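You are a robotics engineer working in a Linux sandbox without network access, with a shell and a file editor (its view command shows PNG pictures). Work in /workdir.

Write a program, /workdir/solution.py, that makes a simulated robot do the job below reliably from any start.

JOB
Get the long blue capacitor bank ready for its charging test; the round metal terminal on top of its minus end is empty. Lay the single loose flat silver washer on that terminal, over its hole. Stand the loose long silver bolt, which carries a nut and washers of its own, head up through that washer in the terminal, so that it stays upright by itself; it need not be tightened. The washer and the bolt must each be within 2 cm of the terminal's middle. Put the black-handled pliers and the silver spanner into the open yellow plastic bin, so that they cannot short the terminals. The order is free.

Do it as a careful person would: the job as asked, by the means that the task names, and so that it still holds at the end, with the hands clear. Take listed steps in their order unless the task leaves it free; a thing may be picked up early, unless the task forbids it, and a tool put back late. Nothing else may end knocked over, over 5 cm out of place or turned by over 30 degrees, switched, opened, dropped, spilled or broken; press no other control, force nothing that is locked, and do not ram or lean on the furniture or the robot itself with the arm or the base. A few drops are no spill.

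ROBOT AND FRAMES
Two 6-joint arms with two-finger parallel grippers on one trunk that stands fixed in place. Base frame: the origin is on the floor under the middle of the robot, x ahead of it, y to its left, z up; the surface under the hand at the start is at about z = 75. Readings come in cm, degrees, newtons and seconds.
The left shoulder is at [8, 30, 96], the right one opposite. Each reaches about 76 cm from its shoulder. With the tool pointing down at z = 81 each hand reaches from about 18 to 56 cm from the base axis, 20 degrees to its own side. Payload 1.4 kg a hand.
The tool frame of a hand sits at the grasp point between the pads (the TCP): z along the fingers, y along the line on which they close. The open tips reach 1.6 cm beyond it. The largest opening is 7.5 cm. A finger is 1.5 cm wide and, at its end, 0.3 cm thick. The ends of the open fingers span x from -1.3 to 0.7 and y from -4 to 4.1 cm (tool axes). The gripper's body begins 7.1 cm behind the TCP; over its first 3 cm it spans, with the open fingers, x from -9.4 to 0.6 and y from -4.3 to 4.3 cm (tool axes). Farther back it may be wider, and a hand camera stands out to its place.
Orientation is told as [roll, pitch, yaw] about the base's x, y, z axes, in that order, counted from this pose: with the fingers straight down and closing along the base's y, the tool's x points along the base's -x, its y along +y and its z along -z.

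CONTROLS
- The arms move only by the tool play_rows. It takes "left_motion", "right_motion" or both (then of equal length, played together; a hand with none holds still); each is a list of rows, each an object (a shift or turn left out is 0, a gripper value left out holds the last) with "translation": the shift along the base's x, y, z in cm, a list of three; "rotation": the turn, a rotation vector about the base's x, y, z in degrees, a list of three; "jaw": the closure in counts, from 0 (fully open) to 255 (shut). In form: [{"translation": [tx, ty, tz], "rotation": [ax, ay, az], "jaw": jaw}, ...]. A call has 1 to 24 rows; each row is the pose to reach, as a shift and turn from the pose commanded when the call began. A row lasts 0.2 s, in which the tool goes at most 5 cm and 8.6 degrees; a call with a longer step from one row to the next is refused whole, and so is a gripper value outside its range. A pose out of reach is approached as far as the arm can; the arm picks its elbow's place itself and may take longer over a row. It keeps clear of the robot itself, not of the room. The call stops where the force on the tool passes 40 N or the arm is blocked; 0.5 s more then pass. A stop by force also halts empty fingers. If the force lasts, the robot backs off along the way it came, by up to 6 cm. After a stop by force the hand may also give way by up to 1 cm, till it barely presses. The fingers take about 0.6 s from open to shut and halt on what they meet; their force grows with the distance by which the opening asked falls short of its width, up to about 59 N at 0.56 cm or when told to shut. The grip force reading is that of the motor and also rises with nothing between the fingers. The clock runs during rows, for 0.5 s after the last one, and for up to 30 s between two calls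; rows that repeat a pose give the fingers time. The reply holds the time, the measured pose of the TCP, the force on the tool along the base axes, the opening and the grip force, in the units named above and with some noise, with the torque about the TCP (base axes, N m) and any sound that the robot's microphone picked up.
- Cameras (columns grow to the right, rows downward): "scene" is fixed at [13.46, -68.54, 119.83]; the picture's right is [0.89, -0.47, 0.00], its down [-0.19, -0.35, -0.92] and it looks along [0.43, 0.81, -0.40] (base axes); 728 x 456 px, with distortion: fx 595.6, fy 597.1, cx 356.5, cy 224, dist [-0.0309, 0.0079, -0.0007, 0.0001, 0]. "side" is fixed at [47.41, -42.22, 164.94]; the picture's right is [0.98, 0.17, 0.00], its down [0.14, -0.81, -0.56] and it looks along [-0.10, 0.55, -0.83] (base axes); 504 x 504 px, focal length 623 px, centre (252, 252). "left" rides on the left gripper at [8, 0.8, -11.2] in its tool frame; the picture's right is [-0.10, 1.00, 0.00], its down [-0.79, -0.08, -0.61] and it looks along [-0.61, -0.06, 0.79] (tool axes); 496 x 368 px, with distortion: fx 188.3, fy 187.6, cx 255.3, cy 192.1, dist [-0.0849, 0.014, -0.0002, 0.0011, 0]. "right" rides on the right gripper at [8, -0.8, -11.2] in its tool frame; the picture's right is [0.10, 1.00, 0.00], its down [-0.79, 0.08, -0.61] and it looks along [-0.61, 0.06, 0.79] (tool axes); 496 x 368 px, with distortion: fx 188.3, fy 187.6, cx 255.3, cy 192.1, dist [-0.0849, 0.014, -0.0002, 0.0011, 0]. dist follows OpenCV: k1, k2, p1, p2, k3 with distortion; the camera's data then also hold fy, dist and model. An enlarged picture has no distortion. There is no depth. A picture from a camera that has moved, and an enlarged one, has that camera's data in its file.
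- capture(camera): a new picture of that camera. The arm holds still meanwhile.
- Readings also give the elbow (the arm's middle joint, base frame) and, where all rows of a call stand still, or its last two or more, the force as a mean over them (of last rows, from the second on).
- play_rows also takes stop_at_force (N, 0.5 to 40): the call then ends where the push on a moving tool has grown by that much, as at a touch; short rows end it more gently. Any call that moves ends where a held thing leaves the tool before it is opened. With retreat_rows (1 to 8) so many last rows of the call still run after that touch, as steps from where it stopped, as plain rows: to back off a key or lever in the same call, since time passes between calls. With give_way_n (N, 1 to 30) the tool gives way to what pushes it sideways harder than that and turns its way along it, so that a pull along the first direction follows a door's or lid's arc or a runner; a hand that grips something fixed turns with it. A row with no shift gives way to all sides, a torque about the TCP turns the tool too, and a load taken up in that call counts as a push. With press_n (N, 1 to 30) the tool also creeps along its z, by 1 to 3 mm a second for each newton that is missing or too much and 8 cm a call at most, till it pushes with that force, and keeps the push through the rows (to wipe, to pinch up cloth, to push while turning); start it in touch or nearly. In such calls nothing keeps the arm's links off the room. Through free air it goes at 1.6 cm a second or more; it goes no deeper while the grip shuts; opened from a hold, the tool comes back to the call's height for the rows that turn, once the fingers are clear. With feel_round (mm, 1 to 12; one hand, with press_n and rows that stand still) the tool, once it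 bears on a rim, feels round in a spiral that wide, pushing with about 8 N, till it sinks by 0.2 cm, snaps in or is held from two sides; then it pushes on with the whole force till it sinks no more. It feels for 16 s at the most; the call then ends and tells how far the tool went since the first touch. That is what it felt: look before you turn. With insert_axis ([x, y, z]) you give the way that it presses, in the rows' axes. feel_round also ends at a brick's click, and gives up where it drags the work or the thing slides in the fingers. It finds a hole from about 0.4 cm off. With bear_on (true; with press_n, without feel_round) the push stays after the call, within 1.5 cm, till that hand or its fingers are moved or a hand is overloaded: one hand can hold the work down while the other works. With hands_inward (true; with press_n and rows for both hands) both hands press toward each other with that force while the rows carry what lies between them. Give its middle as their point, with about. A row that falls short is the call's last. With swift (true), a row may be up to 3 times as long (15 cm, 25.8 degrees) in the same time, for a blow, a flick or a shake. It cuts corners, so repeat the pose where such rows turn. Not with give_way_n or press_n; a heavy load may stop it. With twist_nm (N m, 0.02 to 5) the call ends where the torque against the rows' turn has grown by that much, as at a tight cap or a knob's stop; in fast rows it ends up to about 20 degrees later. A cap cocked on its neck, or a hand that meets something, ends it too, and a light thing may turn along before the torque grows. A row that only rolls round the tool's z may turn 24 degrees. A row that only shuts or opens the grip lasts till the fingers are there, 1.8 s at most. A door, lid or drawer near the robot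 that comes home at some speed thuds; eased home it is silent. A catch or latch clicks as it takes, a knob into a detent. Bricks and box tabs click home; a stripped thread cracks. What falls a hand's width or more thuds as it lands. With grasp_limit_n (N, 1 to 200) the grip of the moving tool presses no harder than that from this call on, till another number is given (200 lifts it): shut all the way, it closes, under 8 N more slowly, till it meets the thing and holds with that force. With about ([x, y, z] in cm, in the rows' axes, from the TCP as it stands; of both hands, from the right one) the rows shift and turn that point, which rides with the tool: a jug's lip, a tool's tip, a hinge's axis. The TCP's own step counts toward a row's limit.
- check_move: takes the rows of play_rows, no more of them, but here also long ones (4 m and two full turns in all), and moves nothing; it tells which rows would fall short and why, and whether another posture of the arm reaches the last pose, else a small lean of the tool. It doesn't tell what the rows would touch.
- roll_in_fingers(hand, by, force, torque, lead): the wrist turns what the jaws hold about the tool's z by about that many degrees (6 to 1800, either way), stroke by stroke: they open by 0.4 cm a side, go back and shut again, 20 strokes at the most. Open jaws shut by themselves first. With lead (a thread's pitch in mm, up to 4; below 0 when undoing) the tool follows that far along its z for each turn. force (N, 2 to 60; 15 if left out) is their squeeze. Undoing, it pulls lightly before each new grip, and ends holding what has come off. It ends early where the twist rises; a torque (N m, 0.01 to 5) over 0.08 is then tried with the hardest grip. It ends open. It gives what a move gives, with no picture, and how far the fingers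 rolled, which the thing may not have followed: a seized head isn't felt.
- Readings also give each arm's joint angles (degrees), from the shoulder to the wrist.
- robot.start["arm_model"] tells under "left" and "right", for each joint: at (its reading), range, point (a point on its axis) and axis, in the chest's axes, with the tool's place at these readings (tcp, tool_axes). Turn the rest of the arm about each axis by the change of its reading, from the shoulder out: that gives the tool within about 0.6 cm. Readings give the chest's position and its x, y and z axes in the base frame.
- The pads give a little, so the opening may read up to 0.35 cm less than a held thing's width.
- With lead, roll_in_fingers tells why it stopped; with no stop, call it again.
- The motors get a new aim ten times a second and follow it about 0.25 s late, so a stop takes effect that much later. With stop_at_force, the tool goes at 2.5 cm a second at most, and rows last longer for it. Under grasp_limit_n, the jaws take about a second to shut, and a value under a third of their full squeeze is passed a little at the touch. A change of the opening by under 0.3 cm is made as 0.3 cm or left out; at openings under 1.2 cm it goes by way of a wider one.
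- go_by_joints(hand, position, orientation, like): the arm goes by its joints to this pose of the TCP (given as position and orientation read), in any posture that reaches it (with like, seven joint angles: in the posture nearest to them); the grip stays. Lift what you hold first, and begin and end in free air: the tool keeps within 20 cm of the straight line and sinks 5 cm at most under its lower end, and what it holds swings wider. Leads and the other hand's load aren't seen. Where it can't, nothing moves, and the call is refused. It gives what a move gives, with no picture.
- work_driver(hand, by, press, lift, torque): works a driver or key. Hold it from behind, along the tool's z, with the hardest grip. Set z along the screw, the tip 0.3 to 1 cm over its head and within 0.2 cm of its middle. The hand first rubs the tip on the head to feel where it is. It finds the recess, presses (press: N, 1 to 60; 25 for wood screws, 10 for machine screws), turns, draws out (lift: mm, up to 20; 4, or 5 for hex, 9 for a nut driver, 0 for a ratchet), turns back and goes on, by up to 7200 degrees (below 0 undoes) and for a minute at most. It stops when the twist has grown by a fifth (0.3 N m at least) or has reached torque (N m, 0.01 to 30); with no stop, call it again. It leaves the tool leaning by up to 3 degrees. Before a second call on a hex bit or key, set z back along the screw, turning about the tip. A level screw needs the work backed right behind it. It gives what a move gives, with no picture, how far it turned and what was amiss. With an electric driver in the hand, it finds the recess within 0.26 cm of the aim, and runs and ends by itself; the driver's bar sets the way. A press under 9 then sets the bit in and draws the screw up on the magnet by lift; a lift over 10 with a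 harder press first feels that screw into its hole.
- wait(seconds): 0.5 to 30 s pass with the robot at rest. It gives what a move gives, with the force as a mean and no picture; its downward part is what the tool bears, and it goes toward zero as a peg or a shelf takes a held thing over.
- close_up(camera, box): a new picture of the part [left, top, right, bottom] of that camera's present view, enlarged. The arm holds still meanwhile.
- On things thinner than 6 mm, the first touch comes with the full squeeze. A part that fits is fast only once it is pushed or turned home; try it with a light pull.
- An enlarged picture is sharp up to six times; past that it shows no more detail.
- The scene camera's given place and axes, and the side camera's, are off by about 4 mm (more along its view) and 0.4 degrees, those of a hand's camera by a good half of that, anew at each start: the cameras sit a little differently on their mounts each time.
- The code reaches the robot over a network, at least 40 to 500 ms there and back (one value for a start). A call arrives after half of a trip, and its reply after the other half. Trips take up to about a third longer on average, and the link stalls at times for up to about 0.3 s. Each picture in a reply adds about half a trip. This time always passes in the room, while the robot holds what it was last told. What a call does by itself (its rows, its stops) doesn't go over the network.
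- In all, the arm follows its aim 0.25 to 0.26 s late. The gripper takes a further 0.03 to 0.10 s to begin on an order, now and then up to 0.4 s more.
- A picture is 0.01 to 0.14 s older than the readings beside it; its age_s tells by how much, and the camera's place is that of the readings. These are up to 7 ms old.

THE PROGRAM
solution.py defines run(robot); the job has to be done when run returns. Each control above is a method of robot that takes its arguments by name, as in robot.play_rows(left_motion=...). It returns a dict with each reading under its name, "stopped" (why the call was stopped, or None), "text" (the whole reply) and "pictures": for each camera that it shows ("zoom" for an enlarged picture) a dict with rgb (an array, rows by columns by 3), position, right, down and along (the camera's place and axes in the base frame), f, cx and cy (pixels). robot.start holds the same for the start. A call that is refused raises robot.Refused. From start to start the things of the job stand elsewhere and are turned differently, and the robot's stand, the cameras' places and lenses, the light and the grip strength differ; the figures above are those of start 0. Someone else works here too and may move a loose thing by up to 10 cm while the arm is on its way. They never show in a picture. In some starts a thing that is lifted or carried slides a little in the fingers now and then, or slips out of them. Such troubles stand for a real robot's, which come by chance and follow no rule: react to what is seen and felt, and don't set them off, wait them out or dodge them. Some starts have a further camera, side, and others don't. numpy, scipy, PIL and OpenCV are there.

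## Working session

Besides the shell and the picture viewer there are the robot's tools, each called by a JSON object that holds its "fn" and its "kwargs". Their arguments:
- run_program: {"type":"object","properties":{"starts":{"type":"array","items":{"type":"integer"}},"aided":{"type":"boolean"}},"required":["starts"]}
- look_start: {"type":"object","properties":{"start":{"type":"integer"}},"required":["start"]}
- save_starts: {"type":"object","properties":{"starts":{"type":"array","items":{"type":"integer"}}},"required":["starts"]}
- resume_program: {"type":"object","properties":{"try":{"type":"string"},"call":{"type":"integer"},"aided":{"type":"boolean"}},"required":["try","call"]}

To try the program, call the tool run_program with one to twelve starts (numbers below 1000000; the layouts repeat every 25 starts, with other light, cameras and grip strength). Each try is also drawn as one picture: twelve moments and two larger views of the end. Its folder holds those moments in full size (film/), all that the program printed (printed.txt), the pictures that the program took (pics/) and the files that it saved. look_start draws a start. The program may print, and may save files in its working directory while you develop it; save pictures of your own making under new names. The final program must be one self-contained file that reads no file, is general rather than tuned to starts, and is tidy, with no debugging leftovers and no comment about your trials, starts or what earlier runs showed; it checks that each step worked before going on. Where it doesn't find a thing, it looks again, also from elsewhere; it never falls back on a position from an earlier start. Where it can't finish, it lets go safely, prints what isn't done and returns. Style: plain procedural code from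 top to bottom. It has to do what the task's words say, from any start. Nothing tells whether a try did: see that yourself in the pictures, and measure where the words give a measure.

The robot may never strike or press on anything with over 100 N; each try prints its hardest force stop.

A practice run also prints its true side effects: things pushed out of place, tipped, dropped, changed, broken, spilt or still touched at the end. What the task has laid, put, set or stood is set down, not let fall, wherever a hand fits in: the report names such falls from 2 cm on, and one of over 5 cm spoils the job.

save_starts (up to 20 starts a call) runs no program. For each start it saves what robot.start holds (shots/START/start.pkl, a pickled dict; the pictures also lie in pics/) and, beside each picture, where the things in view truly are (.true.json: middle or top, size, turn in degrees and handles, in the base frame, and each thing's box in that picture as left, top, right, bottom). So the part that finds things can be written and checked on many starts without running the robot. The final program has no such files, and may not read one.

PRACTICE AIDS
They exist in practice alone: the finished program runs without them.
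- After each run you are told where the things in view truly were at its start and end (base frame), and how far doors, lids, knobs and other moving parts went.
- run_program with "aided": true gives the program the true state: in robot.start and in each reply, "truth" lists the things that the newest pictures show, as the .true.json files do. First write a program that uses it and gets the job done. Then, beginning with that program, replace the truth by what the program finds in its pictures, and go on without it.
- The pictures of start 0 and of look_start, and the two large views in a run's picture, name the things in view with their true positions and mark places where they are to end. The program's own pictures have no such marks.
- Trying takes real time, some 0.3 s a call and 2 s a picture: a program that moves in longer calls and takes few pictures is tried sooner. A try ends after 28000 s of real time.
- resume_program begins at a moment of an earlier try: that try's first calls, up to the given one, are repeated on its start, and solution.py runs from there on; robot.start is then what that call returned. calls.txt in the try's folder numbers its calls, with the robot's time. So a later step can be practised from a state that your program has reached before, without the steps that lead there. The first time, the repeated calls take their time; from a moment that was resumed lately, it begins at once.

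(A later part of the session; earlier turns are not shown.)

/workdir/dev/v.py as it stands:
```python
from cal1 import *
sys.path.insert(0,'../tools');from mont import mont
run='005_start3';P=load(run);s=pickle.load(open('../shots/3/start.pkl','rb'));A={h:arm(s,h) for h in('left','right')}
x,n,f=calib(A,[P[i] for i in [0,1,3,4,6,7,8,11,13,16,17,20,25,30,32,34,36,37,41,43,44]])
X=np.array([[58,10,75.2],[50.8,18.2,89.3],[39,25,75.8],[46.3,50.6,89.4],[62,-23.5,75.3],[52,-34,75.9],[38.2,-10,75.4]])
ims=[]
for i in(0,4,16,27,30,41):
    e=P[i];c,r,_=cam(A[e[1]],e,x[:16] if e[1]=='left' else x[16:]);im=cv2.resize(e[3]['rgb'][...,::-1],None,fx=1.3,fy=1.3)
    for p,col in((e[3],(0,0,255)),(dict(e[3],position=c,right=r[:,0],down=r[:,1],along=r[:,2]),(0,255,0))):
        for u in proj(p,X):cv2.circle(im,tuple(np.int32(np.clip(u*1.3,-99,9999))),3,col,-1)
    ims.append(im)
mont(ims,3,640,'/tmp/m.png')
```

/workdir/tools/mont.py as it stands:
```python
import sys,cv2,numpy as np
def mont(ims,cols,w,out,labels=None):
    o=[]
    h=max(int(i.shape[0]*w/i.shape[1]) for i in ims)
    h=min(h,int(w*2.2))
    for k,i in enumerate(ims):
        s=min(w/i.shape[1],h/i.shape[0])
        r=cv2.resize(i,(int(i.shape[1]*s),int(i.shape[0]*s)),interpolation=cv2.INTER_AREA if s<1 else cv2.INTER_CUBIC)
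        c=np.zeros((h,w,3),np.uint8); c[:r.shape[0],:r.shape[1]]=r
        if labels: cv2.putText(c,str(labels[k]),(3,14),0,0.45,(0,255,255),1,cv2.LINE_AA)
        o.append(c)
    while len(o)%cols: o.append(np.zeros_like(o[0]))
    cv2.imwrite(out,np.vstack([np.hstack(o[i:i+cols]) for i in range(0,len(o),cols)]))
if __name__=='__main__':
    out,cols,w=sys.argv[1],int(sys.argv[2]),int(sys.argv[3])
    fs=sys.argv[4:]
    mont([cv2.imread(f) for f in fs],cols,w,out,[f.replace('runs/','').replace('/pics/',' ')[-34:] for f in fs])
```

```bash
cd /workdir && cat src/g_plan.py src/h_room.py src/i_see.py
```

```text
# ---------------------------------------------------------------- room to move

def spaced(*corners):
    """Points along a line through some corners, less than a centimetre apart."""
    return polyline(corners, np.int32(np.linalg.norm(np.diff(corners, axis=0), axis=1) / 0.9) + 1)


def rectangle(back, front, half_width, z):
    return spaced(*[(x, y * half_width, z) for x, y in ((back, -1), (front, -1), (front, 1), (back, 1), (back, -1))])


def hand_points(width):
    """Points on the edges of the gripper and its camera, all but the fingertips."""
    z, back, thick = FINGER[1:].T
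    finger = spaced(*stacked(back, width / 2 + thick, z), *stacked(TIP[0], width / 2 + thick, z)[::-1])
    upright = spaced((-9.4, 4.3, -6.5), (-9.4, 4.3, -9.3), (-9.4, 3.0, -12.4), (-7.3, 3.0, -15.0))
    camera = [spaced((7.2, y, -12.5), (8.7, y, -11.0), (10.2, y, -12.5)) for y in (-1.9, 0.0, 1.9)]
    return np.vstack([*mirrored(finger, upright), rectangle(-9.4, 0.6, 4.3, -6.5), rectangle(-9.4, 0.6, 4.3, -9.3)[::2],
                      spaced((-1.4, 0, -12.7), (8.0, 0, -12.7)), *camera])


def obstacles(room, without=None):
    """Boxes, as a pose with the low and the high corner, round the tall things on the bench."""
    boxes = [(values_pose(thing.values), *box) for thing in (room.bank, room.bin, room.bolt)
             if thing is not without and thing.values is not None for box in thing.solids]
    return [(invert(pose), np.add(low, high) / 2, np.subtract(high, low) / 2) for pose, low, high in boxes]


def clearance(points, boxes):
    gaps = []
    for back, middle, half in boxes:
        beyond = np.abs(points @ back[1].T + (back[0] - middle)) - half
        gaps.append(np.sqrt((np.maximum(beyond, 0) ** 2).sum(-1).min(-1)))
    return np.min(gaps, axis=0)


def tightness(hand, pose, points, boxes):
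    """About 1 where the points pass an obstacle by 1 cm or a joint is 4 degrees from its limit; less is better."""
    gaps = stacked(clearance(placed(pose, points), boxes), reach_margin(hand, pose) / 4)
    wrist = (rough_joints(hand, pose)[..., 4:] - hand.zeros[4:]) / [60, 200]
    return np.exp((1 - np.maximum(gaps, -2)) / 0.4).sum(-1) + (wrist ** 2).sum(-1)


def choose(cost, ranges):
    """The values with the least cost, by several random searches side by side, and that cost.

    Each range is: lowest, highest, preferred value, and the departure from it that costs 1.
    """
    random = np.random.default_rng(0)
    low, high, preferred, slack = np.array(ranges, float).T
    count = 4 * np.count_nonzero(high > low)
    trials = random.uniform(low, high, (count, 60, len(low)))
    for spread in np.geomspace(0.25, 0.01, count // 2 + 4):
        costs = cost(np.vstack(trials).T).reshape(count, -1) + (((trials - preferred) / slack) ** 2).sum(2)
        best = trials[np.arange(count), costs.argmin(1)]
        steps = random.normal(size=(count, 16, len(low))) * (random.random((count, 16, len(low))) < 0.5)
        trials = np.clip(best[:, None] + spread * (high - low) * steps, low, high)
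        trials[:, 0] = best
    values = best[costs.min(1).argmin()]
    return values, cost(values[:, None])[0]


def vantage(hand, room, spot, swing=0.0):
    """A pose high up from which the hand's camera has a free view of a spot."""
    def pose(values):
        rotation = attitude(bearing(spot - hand.pivots[0]) + values[0], values[1])
        along = rotation[..., 2]
        return spot + along * (max(CRUISE, spot[2] + 9) - spot[2]) / along[..., 2:], rotation

    def cost(values):
        lens = compose(pose(values), hand.camera)[0]
        sight = np.linspace(spot + 0.5 * UP, lens, 40, axis=1)[:, 3:]
        return tightness(hand, pose(values), hand_points(FULL_OPENING), boxes) + 4 * (clearance(sight, boxes) < 0.6)

    boxes = obstacles(room)
    values, tight = choose(cost, [(-100, 100, swing, 40), (-15, 50, 0, 30)])
    if tight > 9:
        raise NoWay(f"the {hand.name} hand cannot look there")
    return pose(values)


def grip_pose(thing, values):
    """The tool's pose in a thing's frame, for a shift along the thing, a yaw, a pitch, a roll and a skew."""
    shift, yaw, pitch, roll, skew = values
    yaw = np.round(yaw / thing.symmetry) * thing.symmetry + skew
    behind = thing.behind * swung(yaw)[..., 0]
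    return by_tip(stacked(shift, 0, thing.grip_height) - behind, attitude(yaw, pitch, roll))


def rest_pose(thing, values):
    """A thing's pose on its target, for the place of its middle, the gap under it, a yaw, a pitch and a roll."""
    x, y, gap, yaw, pitch, roll = values
    lengthwise = np.round(yaw / 180) * 180
    rotation = swung(lengthwise + (yaw - lengthwise) * thing.slant / 90, pitch, roll)
    middle = rotation @ thing.middle
    position = stacked(x - middle[..., 0], y - middle[..., 1],
                       thing.target.floor + gap - (rotation[..., 2, :] @ thing.hull.T).min(-1))
    return compose(values_pose(thing.target.values), (position, rotation))


def rest_tightness(hand, room, thing, grip, values):
    """How tight it is where a thing is set down and on the way there, and how far it has left to sink."""
    rest, boxes = rest_pose(thing, values), obstacles(room, thing)
    pose = compose(rest, grip)
    points, load = hand_points(thing.opening), placed(invert(grip), thing.hull)
    points = np.concatenate([np.broadcast_to(points, load.shape[:-2] + points.shape), load], axis=-2)
    sink = placed(rest, [thing.middle])[..., 0, 2] - thing.middle[2] + thing.hull[:, 2].min() - thing.target.values[2]
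    later = turned(pose, rest[0], -thing.stroke) if thing.stroke else raised(hand, pose, 9)
    return (((sink - thing.target.floor) / 1.3) ** 4 + tightness(hand, pose, points, boxes)
            + 0.3 * sum(tightness(hand, other, points, boxes) for other in (raised(hand, pose, 4), later)))


def plan_grip(hand, room, thing):
    """The grip with which there is room both to take a thing and to set it down.

    Also gives its skew: the fingers turn the thing by that much as they shut.
    """
    def cost(values):
        pose = compose(values_pose(thing.values), grip_pose(thing, values[:5]))
        return (tightness(hand, pose, points, obstacles(room, thing))
                + rest_tightness(hand, room, thing, grip_pose(thing, (*values[:4], 0)), values[5:]))

    points = np.vstack([hand_points(thing.opening), spaced(hand.camera[0], TIP)[:-3]])
    values, tight = choose(cost, thing.grips + thing.rests)
    if tight > 10:
        raise NoWay(f"there is no room to take the {thing.name}")
    return grip_pose(thing, values[:5]), values[4]


def plan_rest(hand, room, thing):
    """The tool's pose for setting the held thing down."""
    values, tight = choose(lambda values: rest_tightness(hand, room, thing, thing.grip, values), thing.rests)
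    if tight > 12:
        raise NoWay(f"there is no room to set the {thing.name} down")
    return compose(rest_pose(thing, values), thing.grip)


# ---------------------------------------------------------------- what is known of the things

def make_thing(name, outline, hull, **known):
    """The hull is a set of points round the thing, in its own frame."""
    low, high = hull.min(0), hull.max(0)
    usual = dict(middle=(low + high) / 2, height=-low[2], radius=np.linalg.norm(high - low) / 2 + 1.0,
                 values=None, grip=None, slant=90, stroke=0)
    return SimpleNamespace(name=name, outline=outline, hull=hull, **(usual | known))


def block_points(back, front, half_width, low, high):
    return np.vstack([rectangle(back, front, half_width, z) for z in (low, high)])


def make_room():
    """Grips and rests are the ranges that choose() may use; see grip_pose() and rest_pose()."""
    fixed, any_yaw, upright = (0, 0, 0, 1), (-210, 210, 0, 9999), ((0, 0, 0, 1),) * 2
    room = SimpleNamespace(views=[])
    room.bank = SimpleNamespace(values=None, solids=[((-18.7, -3.1, 0), (18.7, 3.1, 13.4)), ((-18.3, -1.5, 0), (-15.3, 1.5, 19))])
    room.bin = make_thing(
        "bin", bin_outline, block_points(-11.5, 11.5, 7.2, 0, 12.3), clear=0.3, twist=3, floor=0.3,
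        solids=[((-11.6, -7.3, 0), (-10.1, 7.3, 12.3)),
                ((11.1, -7.3, 0), (11.6, 7.3, 6.9)), ((-11.6, 6.8, 0), (11.6, 7.3, 12.3)), ((-11.6, -7.3, 0), (11.6, -6.8, 12.3)),
                ((11.1, 5.9, 0), (11.6, 7.3, 12.3)), ((11.1, -7.3, 0), (11.6, -5.9, 12.3))])
    room.terminal = make_thing(
        "terminal", terminal_outline, block_points(-1.1, 1.1, 1.1, -0.8, 0), clear=0.4, twist=0,
        floor=0.0)
    room.spanner = make_thing(
        "spanner", spanner_outline, block_points(-8.7, 8.7, 1.5, -0.4, 0.4), clear=0.32, twist=6,
        headings=range(0, 360, 4), target=room.bin, symmetry=180, grip_height=0.05, behind=0.0, press=1.5, tolerance=(0.2, 0.2),
        slant=25, opening=3.2, width=(0.8, 2.4), force=200,
        grips=[(-4, 4, 0, 3), any_yaw, (0, 38, 8, 30), (-8, 8, 0, 6), (-10, 10, 0, 10)],
        rests=[(-2, 2, 0, 5), (-4.5, 4.5, 3.5, 3), (0, 1, 0, 0.5), any_yaw, (-9, 9, 0, 5), (-14, 14, 0, 20)])
    room.pliers = make_thing(
        "pliers", pliers_outline, np.vstack([block_points(-11.5, -4, 3.2, -0.6, 0.6), block_points(-4, 5, 1.3, -0.5, 0.5)]),
        clear=0.32, twist=6,
        headings=range(0, 360, 4), target=room.bin, symmetry=180, grip_height=-0.15, behind=0.0, press=1.0, tolerance=(0.2, 0.2),
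        slant=25, opening=4.0, width=(1.8, 3.2), force=200,
        grips=[(-1.6, -1.6, -1.6, 1), any_yaw, (0, 38, 8, 30), (-8, 8, 0, 8), (-14, 14, 0, 14)],
        rests=[(-2, 2, 0, 5), (-2.5, 2.5, -1.5, 3), (0, 1.6, 0, 1.5), any_yaw, (-12, 12, 0, 9), (-8, 8, 0, 8)])
    room.washer = make_thing(
        "washer", washer_outline, block_points(-1.2, 1.2, 1.2, -WASHER_HEIGHT, 0), clear=0.36, twist=0,
        headings=[0], target=room.terminal, symmetry=1, grip_height=0.2, behind=0.25, press=2.2, tolerance=(0.06, 0.12),
        opening=3.3, width=(2.1, 2.6), force=12,
        grips=[fixed, any_yaw, (10, 38, 10, 15), fixed, fixed], rests=[*upright, fixed, any_yaw, *upright])
    room.bolt = make_thing(
        "bolt", bolt_outline, block_points(-1.35, 1.35, 1.35, 0, 6.8), clear=0.4, twist=35,
        headings=[0], target=room.terminal, symmetry=60, grip_height=6.35, behind=0.4, press=0.0, tolerance=(0.06, 0.12),
        stroke=60, opening=3.0, width=(1.0, 1.5), force=200, solids=[((-1.35, -1.35, 0), (1.35, 1.35, 6.8))],
        grips=[fixed, any_yaw, (10, 35, 10, 15), fixed, fixed], rests=[*upright, fixed, any_yaw, *upright])
    return room


# ---------------------------------------------------------------- finding things

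def middle_of(thing, values):
    return placed(values_pose(values), [thing.middle])[0]


def spread(thing, slack, tilt=0.0, rise=0.3):
    """How far each of a thing's values may be off, when its place may be off by the slack."""
    return [slack, slack, min(slack, rise), tilt, tilt, slack * thing.twist, 3.0 * (thing.outline is pliers_outline)]


def measure(hand, thing, values, slack, tilt=0.0, rise=0.3, doubt=1.0):
    """Takes a close picture and fits a thing there. Gives its values, or None if too little of it shows."""
    view = look(hand, middle_of(thing, values), thing.radius + 2 * slack)
    values, share = fit_outline([view], thing.outline, values, spread(thing, slack, tilt, rise))
    return values if share > thing.clear * doubt else None


def follow(hand, thing, slack, **limits):
    """Measures a thing again, near where it was."""
    values = measure(hand, thing, thing.values, slack, doubt=0.6 + 0.6 * slack, **limits)
    if values is None:
        raise Failed(f"the {thing.name} is no longer where it was")
    thing.values = values


def guesses(hand, room, thing):
    """Places where a thing may be, the likeliest first. When they run out, the hand looks round for more."""
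    if thing.values is not None:
        yield thing.values
    yield from search(room.views, thing)[:2]
    hint = (room.terminal if thing.values is None else thing).values[:2]
    spots = [np.array([x, y]) for x in (34, 52) for y in range(-32, 49, 16) if y * hand.side > -20]
    for spot in [hint] + sorted(spots, key=lambda spot: np.linalg.norm(spot - hint)):
        views, spot = [], np.r_[spot, BENCH + thing.height]
        for swing in (-30, 30):
            with suppress(NoWay):
                travel(hand, vantage(hand, room, spot, swing))
                views.append(look(hand, spot, 13 + thing.radius))
        if views:
            yield from search(views, thing)[:2]


def find(hand, room, thing):
    """Makes sure where a thing is, with a close picture from above."""
    for guess in guesses(hand, room, thing):
        with suppress(NoWay):
            travel(hand, vantage(hand, room, middle_of(thing, guess)))
            values = measure(hand, thing, guess, 0.5)
            if values is not None:
                thing.values = values
                return
    raise NoWay(f"the {hand.name} camera does not find the {thing.name}")


def find_terminal(hand, room, bank):
    """Looks at the bank's ends, the nearer one first, for the terminal that is empty."""
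    ends = [np.r_[bank[:5], bank[5] + flip, 0] for flip in (0, 180)]
    tops = [placed(values_pose(end), [TERMINAL])[0] for end in ends]
    if room.terminal.values is not None and min(np.linalg.norm(tops - room.terminal.values[:3], axis=1)) < 2.5:
        return
    for end, top in sorted(zip(ends, tops), key=lambda pair: np.linalg.norm(pair[1])):
        room.bank.values = end
        for swing in (0, 40):
            travel(hand, vantage(hand, room, top, swing))
            room.terminal.values = measure(hand, room.terminal, np.r_[top, 0, 0, 0, 0], 0.7)
            if room.terminal.values is not None:
                end[:2] += room.terminal.values[:2] - top[:2]
                return
    raise Failed("no empty terminal is to be seen")


def map_room(hands, room):
    """Looks over the bench with both hands, and places the bank and the bin by their colours."""
    for hand in hands:
        park(hand)
    views = [view for hand in hands for view in survey(hand, 2 * (room.bank.values is not None))]
    if min(calibrate(hands, views)) < 100:
        raise Failed("the pictures are too poor to measure with")
    (bank_score, bank), (bin_score, box) = footprint(views, blue, (37.4, 6.2, 13.6)), footprint(views, yellow, (23, 14.5, 12.3))
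    if bank_score < 0.15 or bin_score < 0.3:
        raise Failed("the bank or the bin is not to be seen")
    nearest = sorted(views, key=lambda view: np.linalg.norm(view.position - box[:3]))[:8]
    fits = [fit_outline(nearest, bin_outline, np.r_[box[:5], box[5] + flip, 0], spread(room.bin, 1.0)) for flip in (0, 180)]
    room.bin.values = max(fits, key=lambda fit: fit[1])[0]
    if room.bolt.values is None:
        room.bolt.values = search(views, room.bolt)[0]
    hand = min(hands, key=lambda hand: np.linalg.norm(hand.pivots[0] - bank[:3]))
    find_terminal(hand, room, bank)
    park(hand)
    room.views = views
```

```bash
cd /workdir && cat src/j_steps.py dev/h.py dev/dbg.py dev/g1.py dev/g2.py mk.sh
```

```text
# ---------------------------------------------------------------- taking and letting go

def check_grip(hand, thing):
    """Makes sure that a thing is in the fingers, and measures how it sits there."""
    come_to_rest(hand)
    if not thing.width[0] < opening(hand) < thing.width[1]:
        raise Slipped(f"the {thing.name} is not in the fingers")
    tool = tool_pose(hand)
    thing.values = pose_values(compose(tool, invert(thing.grip)), thing.values[6])
    for slack, tilt in ((0.06, 0.04), (0.15, 0.12)):
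        values = measure(hand, thing, thing.values, slack * thing.radius, tilt, doubt=0.9)
        if values is not None:
            thing.values, thing.grip = values, compose(invert(values_pose(values)), tool)
            return
    raise Slipped(f"the {thing.name} has shifted in the fingers")


def take(hand, room, thing):
    """Grips a thing that has been found and lifts it a little."""
    thing.grip, skew = plan_grip(hand, room, thing)
    set_jaw(hand, thing.opening)
    travel(hand, raised(hand, compose(values_pose(thing.values), thing.grip), 5))
    for slack, rise, tries in ((0.4, 1.8, 2), (0.15, 0, 6), (0.1, 0, 6)):
        follow(hand, thing, slack)
        pose = compose(values_pose(thing.values), thing.grip)
        settle(hand, lifted(pose, rise), tries=tries, tolerance=thing.tolerance)
    move(hand, lifted(pose, -thing.press), step=0.3)
    if thing.force > 20:
        set_jaw(hand, thing.width[1], 5)
    set_jaw(hand, 0, 5)
    set_jaw(hand, 0, thing.force)
    hand.load, thing.taken_at, thing.lay_at = thing, tool_pose(hand), thing.values.copy()
    thing.values[5] += 0.7 * skew
    thing.grip = compose(invert(values_pose(thing.values)), thing.taken_at)
    check_grip(hand, thing)
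    move(hand, *climb(hand, thing.taken_at, thing.taken_at[0][2] + 3)[1:], step=0.7)
    check_grip(hand, thing)


def hover(hand, room, thing, landmark, rise):
    """Holds a thing above its target and measures both there. Gives the tool's pose for setting it down."""
    travel(hand, raised(hand, plan_rest(hand, room, thing), rise), step=2.5)
    check_grip(hand, thing)
    before = landmark.values
    follow(hand, landmark, 0.4)
    if landmark is not thing.target:
        thing.target.values[:3] += landmark.values[:3] - before[:3]
    return plan_rest(hand, room, thing)


def let_go(hand):
    """Opens the fingers a little and takes the hand straight up."""
    set_jaw(hand, min(opening(hand) + 1.6, FULL_OPENING))
    hand.load = None
    pose = tool_pose(hand)
    path = climb(hand, pose, max(CRUISE, pose[0][2] + 3))
    move(hand, *path[1:3], step=1.0)
    move(hand, *path[3:])


def withdraw(hand):
    """After a failure: puts back what the hand still holds, and gets the hand out of the way."""
    thing = hand.load
    if thing and opening(hand) > 0.4:
        thing.values = thing.lay_at
        with suppress(Failed):
            if np.linalg.norm(tool_pose(hand)[0] - thing.taken_at[0]) > 5:
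                travel(hand, raised(hand, thing.taken_at, 3), step=2.5)
            settle(hand, thing.taken_at)
    elif thing:
        thing.values = np.r_[compose(tool_pose(hand), invert(thing.grip))[0][:2], BENCH + thing.height, 0, 0, thing.values[5:]]
    for action in (let_go, park):
        with suppress(Failed):
            action(hand)


# ---------------------------------------------------------------- the steps of the job

def in_bin(room, tool):
    x, y, z = placed(invert(values_pose(room.bin.values)), [middle_of(tool, tool.values)])[0]
    return abs(x) < 8 and abs(y) < 6.5 and z < 5


def stow(hand, room, tool):
    find(hand, room, tool)
    if in_bin(room, tool):
        return
    take(hand, room, tool)
    pose = hover(hand, room, tool, room.bin, 15)
    path = climb(hand, pose, pose[0][2] + 14)[::-1]
    settle(hand, path[0], tolerance=(0.25, 0.5), tries=2)
    move(hand, *path[1:], lifted(pose, -0.3), step=1.0)
    tool.values = pose_values(compose(tool_pose(hand), invert(tool.grip)), tool.values[6])
    tool.values[2:5] = room.bin.values[2] + room.bin.floor + tool.height, 0, 0
    let_go(hand)
    find(hand, room, tool)
    if not in_bin(room, tool):
        raise Failed(f"the {tool.name} is not in the bin")


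def off_terminal(room, thing):
    """How far a thing's foot is from the mouth of the terminal's hole: sideways and upward."""
    offset = thing.values[:3] - thing.height * UP - room.terminal.values[:3]
    return np.hypot(*offset[:2]), offset[2]


def lay_washer(hand, room, washer):
    find(hand, room, washer)
    take(hand, room, washer)
    pose, middle = hover(hand, room, washer, room.terminal, 2.5), invert(washer.grip)[0]
    above = aimed_pose(hand)
    settle(hand, lifted(pose, 0.4), middle)
    move(hand, lifted(pose, -0.3), step=0.2)
    washer.values = np.r_[room.terminal.values[:3] + WASHER_HEIGHT * UP, 0, 0, 0, 0]
    follow(hand, washer, 0.25, rise=0)
    hand.load = None
    set_jaw(hand, washer.opening + 0.6)
    move(hand, above, step=0.7)
    follow(hand, washer, 0.25, rise=0)
    print('offset', washer.values[:3] - room.terminal.values[:3])
    if off_terminal(room, washer)[0] > 0.4:
        raise Failed("the washer is not over the hole")


def stroke(hand, bolt, pose, centre):
    """Presses lightly on the held bolt and turns it clockwise. Gives the tool's pose at the end."""
    end = turned(pose, centre, -bolt.stroke)
    move(hand, lifted(pose, -0.5), *(lifted(turned(pose, centre, -angle), -0.5) for angle in range(15, bolt.stroke + 1, 15)), end, step=2.0)
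    return end


def start_thread(hand, room, bolt):
    """Sets the held bolt into the hole and turns it. A light pull tells whether its thread has caught."""
    pose, tip = hover(hand, room, bolt, room.washer, 2.8), invert(bolt.grip)[0]
    settle(hand, lifted(pose, WASHER_HEIGHT + 0.3), tip)
    move(hand, lifted(pose, -0.1), step=0.2)
    check_grip(hand, bolt)
    hand.load = None
    end = stroke(hand, bolt, pose, room.terminal.values[:3])
    before = tool_pose(hand)
    move(hand, lifted(before, 1.8), step=1.1)
    print('pull', tool_pose(hand)[0] - before[0])
    if tool_pose(hand)[0][2] - before[0][2] > 0.5:
        hand.load = bolt
        return False
    move(hand, before, step=1.1)
    check_grip(hand, bolt)
    return True


def stand_bolt(hand, room, bolt):
    find(hand, room, bolt)
    if off_terminal(room, bolt)[0] > 1:
        take(hand, room, bolt)
        if not any(start_thread(hand, room, bolt) for _ in range(4)):
            raise Failed("the bolt's thread does not catch")
        centre, pose = bolt.values[:3], turned(tool_pose(hand), bolt.values[:3], bolt.stroke)
        for _ in range(9):
            pose = lifted(pose, -THREAD_PITCH * bolt.stroke / 360)
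            set_jaw(hand, bolt.opening)
            move(hand, *(turned(pose, centre, -angle) for angle in range(bolt.stroke - 15, -1, -15)), step=2.0)
            settle(hand, pose, tolerance=(0.12, 0.15), tries=3)
            if set_jaw(hand, 0, 25) < bolt.width[0]:
                raise Failed("the bolt's head is not in the fingers")
            stroke(hand, bolt, pose, centre)
        let_go(hand)
    follow(hand, bolt, 0.3, tilt=0.04)
    sideways, upward = off_terminal(room, bolt)
    print('bolt', sideways, upward, bolt.values[3:5])
    if sideways > 1 or upward > 0.5 or np.hypot(*bolt.values[3:5]) > 0.1:
        raise Failed("the bolt does not stand in the terminal")


def persist(step, thing, hands, room):
    """Tries a step till it has worked. Where the first hand finds no way, the other one takes over."""
    hand, other = hands
    for _ in range(7):
        try:
            if not room.views:
                map_room(hands, room)
            step(hand, room, thing)
            park(hand)
            return True
        except Failed as trouble:
            print(f"Setback with the {thing.name}: {trouble}.")
            withdraw(hand)
            if isinstance(trouble, NoWay):
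                hand, other = other, hand
            if not isinstance(trouble, Slipped):
                room.views = []
    return False


def run(robot):
    robot=Counted(robot);ROBOT[0]=robot
    try:go(robot)
    finally:save(robot)
ROBOT=[None]
NAMES=dict(washer='washer',bolt='minus terminal bolt',pliers='pliers',spanner='spanner',bin='parts bin',terminal='supercapacitor bank')
_measure=measure
def measure(hand,thing,values,*a,**k):
    TAG[0]=thing.name;n=len(LOG);out=_measure(hand,thing,values,*a,**k);f=LOG[-1].fits[-1]
    t=truth(ROBOT[0],NAMES[thing.name])
    print(' ',CALLS[0],thing.name,'ok  ' if out is not None else 'MISS','%.2f'%f[2],f[1],'d',(f[1]-values)[[0,1,2,5]],'w',opening(hand),'tip',placed(tool_pose(hand),[TIP])[0],*((t['centre'],t['yaw'],t['tilt']) if t else()))
    TAG[0]='';return out
_choose=choose
def choose(cost,ranges):
    out=_choose(cost,ranges)
    if len(ranges)>2:print('  plan',np.round(out[0],1),'%.1f'%out[1])
    return out
_survey=survey
def survey(hand,rise):
    TAG[0]='survey';out=_survey(hand,rise);TAG[0]='';return out
_calibrate=calibrate
def calibrate(hands,views):
    out=_calibrate(hands,views);print('matches',out);return out
_settle=settle
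def settle(hand,pose,*a,**k):
    n=CALLS[0];out=_settle(hand,pose,*a,**k);print('     settle',CALLS[0]-n,out);return out
def prepare(robot):
    hands=[make_hand(robot,n) for n in('left','right')]
    room=make_room();map_room(hands,room);print('bank',room.bank.values,'bin',room.bin.values)
    return hands,room
def ck(name,hands,room):
    r=SimpleNamespace(**vars(room));r.views=[SimpleNamespace(**{**vars(v),'hand':v.hand.name}) for v in room.views]
    checkpoint(name,[SimpleNamespace(**{**vars(h),'load':h.load and h.load.name}) for h in hands],views=r.views,things={k:(t.values,getattr(t,'grip',None)) for k,t in vars(room).items() if k!='views'})
def rs(robot,path):
    hands,st=restore(robot,path);room=make_room()
    for k,(v,g) in st['things'].items():getattr(room,k).values=None if v is None else np.r_[v,0][:7];getattr(room,k).grip=g
    for h in hands:h.load=h.load and getattr(room,h.load)
    for v in st['views']:v.hand=hands[v.hand=='right']
    room.views=st['views'];return hands,room
import pickle,os
_print=print
def print(*a):
    with open('log.txt','a') as f:_print(*a,file=f)
    if a and str(a[0]).startswith(('FAILED','Not','Setback')):_print(*a)
LOG=[];TAG=[''];CALLS=[0];FITS=[]
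_look=look
def look(hand,target=None,radius=0.0,tag=None):
    v=_look(hand,target,radius);v.tag=tag or TAG[0];v.target=target;v.fits=[];v.call=CALLS[0];v.truth=TRUTH[0];LOG.append(v);return v
_fit=fit_outline
def fit_outline(views,outline,start,spread,masked=True):
    x,q=_fit(views,outline,start,spread,masked)
    for v in views:
        if hasattr(v,'fits'):v.fits.append((outline.__name__,x,q,project(v,outline(x,v).mean(1))))
    return x,q
TRUTH=[None]
class Counted:
    def __init__(s,r):s.r=r;s.start=r.start;s.Refused=r.Refused
    def __getattr__(s,k):
        f=getattr(s.r,k)
        def g(**a):
            CALLS[0]+=1;o=f(**a)
            if o.get('truth'):TRUTH[0]=o['truth']
            if o.get('stopped') or 'hear' in o.get('text','') :print('   call',CALLS[0],k,'stopped:',o.get('stopped'))
            return o
        return g
def truth(robot,name):
    for t in (TRUTH[0] or [])+robot.start.get('truth',[]):
        if t['name']==name:return t
def bare(h):return SimpleNamespace(**{k:x for k,x in vars(h).items() if k not in('robot','reading')})
def save(robot,**extra):
    out=[]
    for v in LOG:
        d=dict(vars(v));h=d.pop('hand');d['hand']=bare(h) if h else None
        out.append(SimpleNamespace(**d))
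    pickle.dump(dict(views=out,truth=robot.start.get('truth'),**extra),open('log.pkl','wb'))
def checkpoint(name,hands,**state):
    print('checkpoint',name,'call',CALLS[0]);pickle.dump(([bare(h) for h in hands],state,CALLS[0]),open(name+'.pkl','wb'))
def restore(robot,path):
    hands,state,CALLS[0]=pickle.load(open(path,'rb'))
    r=robot.wait(seconds=.5)
    for h in hands:h.robot=robot;h.reading=r
    return hands,state
np.set_printoptions(precision=2,suppress=True,linewidth=200)
def go(robot):
    hands,room=prepare(robot);L,R=hands;ck('mapped',hands,room)
    for tool in(room.spanner,room.pliers):
        persist(stow,tool,(R,L),room);ck(tool.name,hands,room)
    if persist(lay_washer,room.washer,(L,R),room):
        ck('washer',hands,room);persist(stand_bolt,room.bolt,(L,R),room)
def go(robot):
    hands,room=rs(robot,'/workdir/runs/026_start0/washer.pkl');L,R=hands;B=room.bolt
    for height,press,width in((6.3,.7,(1.0,1.5)),(6.3,.7,(1.0,1.5)),(5.1,0,(1.3,2.1)),(5.1,0,(1.3,2.1)),(6.3,.7,(1.0,1.5)),(6.35,0,(1.0,1.5)),(6.35,0,(1.0,1.5))):
        print('=====',height,press);B.grip_height,B.press,B.width=height,press,width
        try:
            find(L,room,B);take(L,room,B);p=aimed_pose(L);print('grip',invert(B.grip)[0],invert(B.grip)[1][:,2],L.reading['left_gripper_force'])
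            move(L,(p[0]+[-2,-3,8],p[1]));move(L,p);check_grip(L,B);print('grip',invert(B.grip)[0],invert(B.grip)[1][:,2])
        except Failed as e:
            print('FAILED',e)
            if 'find' in str(e):return
        withdraw(L)
        if truth(robot,NAMES['bolt'])['tilt']>20:return
def guesses(hand,room,thing):yield thing.values
#!/bin/bash
cd /workdir; cat src/[a-y]_*.py dev/dbg.py dev/h.py dev/$1.py > solution.py
```

```bash
cd /workdir && cat tools/v.py && cat runs/027_start0/log.txt | cut -c1-220 && ls runs/027_start0 runs/027_start0/pics | head -60; cat start0/pics/000_scene.true.json 2>/dev/null | head -c 2500; ls shots | head -30
```

```text
# python3 tools/v.py cols width RUN:tag[,tag][:slice] ...
exec(open('/workdir/dev/lib.py').read())
cols,w=int(sys.argv[1]),int(sys.argv[2]);ims=[];lab=[]
for a in sys.argv[3:]:
    run,tags,*sl=a.split(':',2);d=load(run)
    vs=[v for v in d['views'] if v.tag in tags.split(',')]
    if sl: vs=eval('vs['+sl[0]+']')
    for v in vs:
        im=bright(v,.7)
        for k,f in enumerate(v.fits): dots(im,f[3][::2],[(255,0,0),(0,255,0),(255,0,255)][k%3],.9)
        ims.append(im);lab.append(f"{run[4:]} {v.tag} {v.call} "+' '.join('%.2f'%f[2] for f in v.fits))
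show(ims,cols,w,lab)
===== 6.3 0.7
  241 bolt ok   0.52 [32.77 24.94 75.2   0.    0.   -5.75  0.  ] d [-0.9   0.1   0.2  -5.75] w 7.48 tip [21.1  26.63 99.54] [34.0, 25.0, 78.4] -90.0 0
  plan [ 0.  -1.7 13.2  0.   0.   0.   0.   0.  -2.   0.   0. ] 2.7
  245 bolt ok   0.47 [33.46 24.85 75.49  0.    0.   -5.03  0.  ] d [ 0.69 -0.09  0.3   0.73] w 2.98 tip [32.46 25.15 86.96] [34.0, 25.0, 78.4] -90.0 0
     settle 3 [ 0.05 -0.01  0.  ]
  250 bolt ok   0.37 [33.66 24.82 75.28  0.    0.   -5.82  0.  ] d [ 0.21 -0.02 -0.22 -0.79] w 2.98 tip [33.01 24.9  83.58] [34.0, 25.0, 78.4] -90.0 0
     settle 3 [ 0.04 -0.02  0.02]
  255 bolt ok   0.37 [33.78 24.86 75.21  0.    0.   -5.45  0.  ] d [ 0.11  0.03 -0.07  0.37] w 2.98 tip [33.22 24.89 81.56] [34.0, 25.0, 78.4] -90.0 0
     settle 7 [-0.08 -0.09 -0.  ]
FAILED the bolt is not in the fingers
     settle 2 [-0.03 -0.01  0.01]
===== 6.3 0.7
  277 bolt ok   0.52 [32.99 24.81 75.25  0.    0.   -4.73  0.  ] d [-0.79 -0.05  0.04  0.72] w 7.5 tip [21.11 26.53 99.44] [34.1, 25.0, 78.4] -90.0 0
  plan [ 0.  -2.9 13.3  0.   0.   0.   0.   0.  -1.4  0.   0. ] 2.7
  281 bolt ok   0.48 [33.58 24.81 75.5   0.    0.   -4.61  0.  ] d [0.59 0.01 0.25 0.12] w 3.02 tip [32.61 24.91 86.92] [34.1, 25.0, 78.4] -90.0 0
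     settle 3 [ 0.07 -0.01 -0.  ]
  286 bolt ok   0.37 [33.78 24.81 75.27  0.    0.   -6.06  0.  ] d [ 0.2  -0.   -0.23 -1.45] w 3.02 tip [33.12 24.85 83.6 ] [34.1, 25.0, 78.4] -90.0 0
     settle 1 [ 0.03 -0.03  0.04]
  289 bolt ok   0.37 [33.9  24.88 75.21  0.    0.   -4.74  0.  ] d [ 0.11  0.07 -0.06  1.32] w 3.02 tip [33.36 24.88 81.53] [34.1, 25.0, 78.4] -90.0 0
     settle 5 [ 0.04 -0.02  0.07]
FAILED the bolt is not in the fingers
     settle 1 [0.   0.01 0.  ]
===== 5.1 0
  308 bolt ok   0.55 [33.11 24.77 75.3   0.    0.   -5.18  0.  ] d [-0.79 -0.11  0.1  -0.43] w 7.48 tip [21.37 26.63 99.56] [34.1, 25.0, 78.4] -90.0 0
  plan [  0.  -31.6  10.3   0.    0.    0.    0.    0.   57.5   0.    0. ] 2.8
  312 bolt ok   0.35 [ 33.82  24.63  74.9    0.     0.   -36.43   0.  ] d [  0.71  -0.14  -0.4  -31.26] w 3.04 tip [33.01 25.12 85.98] [34.1, 25.0, 78.4] -90.0 0
     settle 3 [ 0.03 -0.12  0.05]
  318 bolt ok   0.32 [ 33.94  24.65  75.04   0.     0.   -37.28   0.  ] d [ 0.12  0.02  0.14 -0.85] w 3.04 tip [33.82 25.18 81.77] [34.1, 25.0, 78.4] -90.0 0
     settle 3 [-0.    0.    0.01]
  323 bolt ok   0.37 [ 33.94  24.59  75.04   0.     0.   -48.05   0.  ] d [ -0.    -0.06  -0.   -10.77] w 3.04 tip [34.   25.06 80.14] [34.1, 25.0, 78.4] -90.0 0
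     settle 3 [ 0.03 -0.    0.  ]
  333 bolt ok   0.53 [ 33.8   24.63  75.12   0.02   0.02 -66.94   0.  ] d [ -0.14   0.04   0.08 -18.89] w 1.59 tip [34.02 24.96 80.13] [34.1, 25.0, 78.4] -90.0 0
  337 bolt ok   0.51 [ 33.74  24.66  78.15   0.02   0.02 -66.33   0.  ] d [-0.01  0.02  0.09  0.66] w 1.59 tip [34.   24.97 83.07] [34.0, 25.0, 81.3] -90.0 0
grip [ 0.99 -0.14  6.51] [-0.15  0.01 -0.99] 56.8
  342 bolt ok   0.51 [ 33.81  24.84  78.39   0.01   0.02 -66.06   0.  ] d [ 0.02 -0.   -0.02  0.29] w 1.59 tip [33.99 25.18 83.34] [34.0, 25.1, 81.6] -90.0 1
grip [ 1.   -0.12  6.53] [-0.15  0.01 -0.99]
     settle 4 [-0.04 -0.03 -0.  ]
===== 5.1 0
  354 bolt ok   0.44 [ 33.34  24.55  75.06   0.     0.   -69.34   0.  ] d [ -0.6   -0.04   0.02 -21.29] w 7.48 tip [20.81 30.34 99.51] [34.2, 25.0, 78.4] -90.0 0
  plan [ 0.  -2.3 10.   0.   0.   0.   0.   0.  -3.1  0.   0. ] 2.8
  358 bolt ok   0.34 [ 33.87  24.52  74.74   0.     0.   -83.8    0.  ] d [  0.53  -0.03  -0.31 -14.46] w 3.01 tip [33.28 24.83 85.6 ] [34.2, 25.0, 78.4] -90.0 0
     settle 3 [-0.05  0.03 -0.06]
  363 bolt ok   0.38 [ 34.    24.6   75.01   0.     0.   -64.83   0.  ] d [ 0.13  0.08  0.27 18.97] w 3.01 tip [33.88 24.92 81.7 ] [34.2, 25.0, 78.4] -90.0 0
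     settle 1 [-0.02  0.02 -0.03]
  366 bolt ok   0.36 [ 34.02  24.76  75.08   0.     0.   -63.42   0.  ] d [0.02 0.16 0.07 1.41] w 3.01 tip [33.84 24.94 80.14] [34.2, 25.0, 78.4] -90.0 0
     settle 1 [ 0.05 -0.02 -0.09]
  374 bolt ok   0.56 [ 33.94  24.72  75.09   0.    -0.   -64.12   0.  ] d [-0.08 -0.04  0.01 -0.7 ] w 1.59 tip [33.8  25.14 80.28] [34.1, 25.0, 78.4] -90.0 1
  378 bolt ok   0.54 [ 33.67  24.88  78.14   0.01  -0.   -64.28   0.  ] d [-0.    0.03  0.    0.01] w 1.59 tip [33.57 25.26 83.33] [33.8, 25.1, 81.5] -90.0 1
grip [ 0.98 -0.06  6.77] [-0.18  0.01 -0.98] 56.2
  383 bolt ok   0.56 [ 33.85  24.71  78.51   0.    -0.01 -66.35   0.  ] d [ 0.02 -0.01 -0.02 -2.13] w 1.59 tip [33.67 25.08 83.71] [34.0, 24.9, 81.9] -90.0 2
grip [ 0.96 -0.04  6.8 ] [-0.18  0.01 -0.98]
     settle 2 [-0.    0.04 -0.05]
===== 6.3 0.7
  393 bolt ok   0.49 [ 33.05  25.01  75.15   0.     0.   -67.51   0.  ] d [-0.97  0.25  0.06 -4.09] w 7.5 tip [19.51 24.26 99.61] [34.2, 24.9, 78.4] -90.0 0
  plan [ 0.   3.2 11.   0.   0.   0.   0.   0.  -4.9  0.   0. ] 2.8
  397 bolt ok   0.35 [ 33.87  24.57  74.89   0.     0.   -97.57   0.  ] d [  0.81  -0.43  -0.25 -30.06] w 3.01 tip [32.91 25.49 86.81] [34.2, 24.9, 78.4] -90.0 0
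     settle 3 [-0.01 -0.07 -0.04]
  402 bolt ok   0.30 [  33.95   24.51   75.      0.      0.   -102.81    0.  ] d [ 0.08 -0.06  0.11 -5.24] w 3.01 tip [33.93 25.04 83.03] [34.2, 24.9, 78.4] -90.0 0
     settle 3 [ 0.03 -0.03  0.03]
  407 bolt ok   0.34 [  33.96   24.52   74.93    0.      0.   -108.48    0.  ] d [ 0.01  0.01 -0.07 -5.66] w 3.01 tip [33.99 24.93 81.28] [34.2, 24.9, 78.4] -90.0 0
     settle 3 [-0.01 -0.04  0.02]
FAILED the bolt is not in the fingers
     settle 4 [ 0.01  0.03 -0.  ]
===== 6.35 0
  427 bolt ok   0.53 [  33.18   24.74   75.25    0.      0.   -126.65    0.  ] d [ -0.78   0.23   0.32 -18.18] w 7.47 tip [21.44 26.85 99.42] [34.2, 25.0, 78.4] -90.0 0
  plan [  0.   46.7  11.    0.    0.    0.    0.    0.  -65.3   0.    0. ] 2.8
  431 bolt ok   0.35 [  33.85   24.53   74.98    0.      0.   -156.13    0.  ] d [  0.67  -0.21  -0.27 -29.47] w 3.02 tip [32.98 25.12 87.11] [34.2, 25.0, 78.4] -90.0 0
     settle 1 [0.05 0.   0.04]
  434 bolt ok   0.31 [  33.97   24.65   75.08    0.      0.   -153.86    0.  ] d [0.12 0.11 0.1  2.27] w 3.02 tip [33.86 24.93 83.11] [34.2, 25.0, 78.4] -90.0 0
     settle 2 [-0.05 -0.   -0.01]
  438 bolt ok   0.34 [  33.98   24.68   75.1     0.      0.   -150.24    0.  ] d [0.01 0.03 0.02 3.61] w 3.02 tip [34.03 25.05 81.42] [34.2, 25.0, 78.4] -90.0 0
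     settle 6 [0.02 0.   0.05]
  451 bolt ok   0.55 [  33.92   24.65   75.18    0.01    0.02 -129.47    0.  ] d [-0.06 -0.03  0.08 20.77] w 1.33 tip [33.96 25.09 81.38] [34.1, 25.0, 78.4] -91.0 1
  455 bolt ok   0.56 [  33.7    24.73   78.24    0.01    0.02 -126.04    0.  ] d [0.04 0.04 0.06 3.41] w 1.33 tip [33.74 25.13 84.39] [33.9, 25.0, 81.4] -91.0 1
grip [1.26 0.01 7.7 ] [-0.17  0.   -0.99] 59.0
  460 bolt ok   0.54 [  33.82   24.72   78.37    0.      0.02 -125.38    0.  ] d [-0.02 -0.03 -0.02  0.56] w 1.33 tip [33.83 25.14 84.52] [34.0, 25.0, 81.6] -91.0 1
grip [ 1.24 -0.01  7.73] [-0.17  0.   -0.99]
     settle 3 [ 0.03 -0.01  0.02]
===== 6.35 0
  471 bolt ok   0.50 [  33.25   24.98   75.19    0.      0.   -127.      0.  ] d [-0.73  0.31  0.09 23.25] w 7.5 tip [19.45 22.99 99.71] [34.2, 25.0, 78.4] -91.0 0
  plan [  0.   46.7  11.    0.    0.    0.    0.    0.  -65.3   0.    0. ] 2.8
  475 bolt MISS 0.33 [  33.82   24.67   74.97    0.      0.   -156.31    0.  ] d [  0.57  -0.32  -0.22 -29.32] w 3.0 tip [33.13 25.46 87.18] [34.2, 25.0, 78.4] -91.0 0
FAILED the bolt is no longer where it was
runs/027_start0:
calls.txt
film
film.png
log.pkl
log.txt
pics
printed.txt
solution.py

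runs/027_start0/pics:
283_zoom.json
283_zoom.png
287_zoom.json
287_zoom.png
292_zoom.json
292_zoom.png
298_zoom.json
298_zoom.png
321_zoom.json
321_zoom.png
325_zoom.json
325_zoom.png
331_zoom.json
331_zoom.png
334_zoom.json
334_zoom.png
354_zoom.json
354_zoom.png
358_zoom.json
358_zoom.png
365_zoom.json
365_zoom.png
370_zoom.json
370_zoom.png
380_zoom.json
380_zoom.png
385_zoom.json
385_zoom.png
390_zoom.json
390_zoom.png
403_zoom.json
403_zoom.png
407_zoom.json
407_zoom.png
412_zoom.json
412_zoom.png
415_zoom.json
415_zoom.png
424_zoom.json
424_zoom.png
428_zoom.json
428_zoom.png
433_zoom.json
433_zoom.png
443_zoom.json
443_zoom.png
448_zoom.json
448_zoom.png
453_zoom.json
0
1
10
11
12
13
14
15
16
17
18
19
2
20
21
22
23
24
3
4
5
6
7
8
9
```

```bash
cd /workdir && cat dev/lib.py && python3 tools/v.py 3 520 027_start0:bolt:0:4 027_start0:bolt:8:15 027_start0:bolt:28:30
```

```text
import sys,pickle,glob,os
sys.path.insert(0,'/workdir/tools')
from mont import mont
src=''.join(open(f).read() for f in sorted(glob.glob('/workdir/src/[a-y]_*.py')))
exec(compile(src,'SRC','exec'))
open('/tmp/SRC.py','w').write(src)
np.set_printoptions(precision=2,suppress=True,linewidth=200)
def load(run):
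    d=pickle.load(open(f'/workdir/runs/{run}/log.pkl','rb'))
    d['T']={t['name']:t for t in (d.get('truth') or [])}
    if run[:3] in('007','008'):
        for v in d['views']: v.centre=v.centre-0.5
    hs={}
    for v in d['views']:
        if v.hand is not None: v.hand=hs.setdefault(v.hand.name,v.hand)
    d['hands']=hs
    return d
RUNS=['007_start1','007_start5','007_start6','008_start3','008_start8','008_start11','008_start14','008_start17']
def tagged(d,tag): return [v for v in d['views'] if v.tag==tag]

def show(ims,cols,w,labels=None,out='/workdir/pics/m.png'):
    ims=[np.ascontiguousarray(i[...,::-1] if i.ndim==3 else np.dstack([i]*3)) for i in ims]
    mont(ims,cols,w,out,labels)
def bright(v,g=0.55): return (255*(v.rgb/255.)**g).astype(np.uint8)
def dots(im,px,col=(255,0,0),r=1):
    for p in np.reshape(px,(-1,2)):
        if abs(p).max()<5000: cv2.circle(im,(int(round(p[0]*16)),int(round(p[1]*16))),int(r*16),col,-1,cv2.LINE_AA,4)
    return im
def cal(r): return pickle.load(open(f'/tmp/{r}.pkl','rb'))
```

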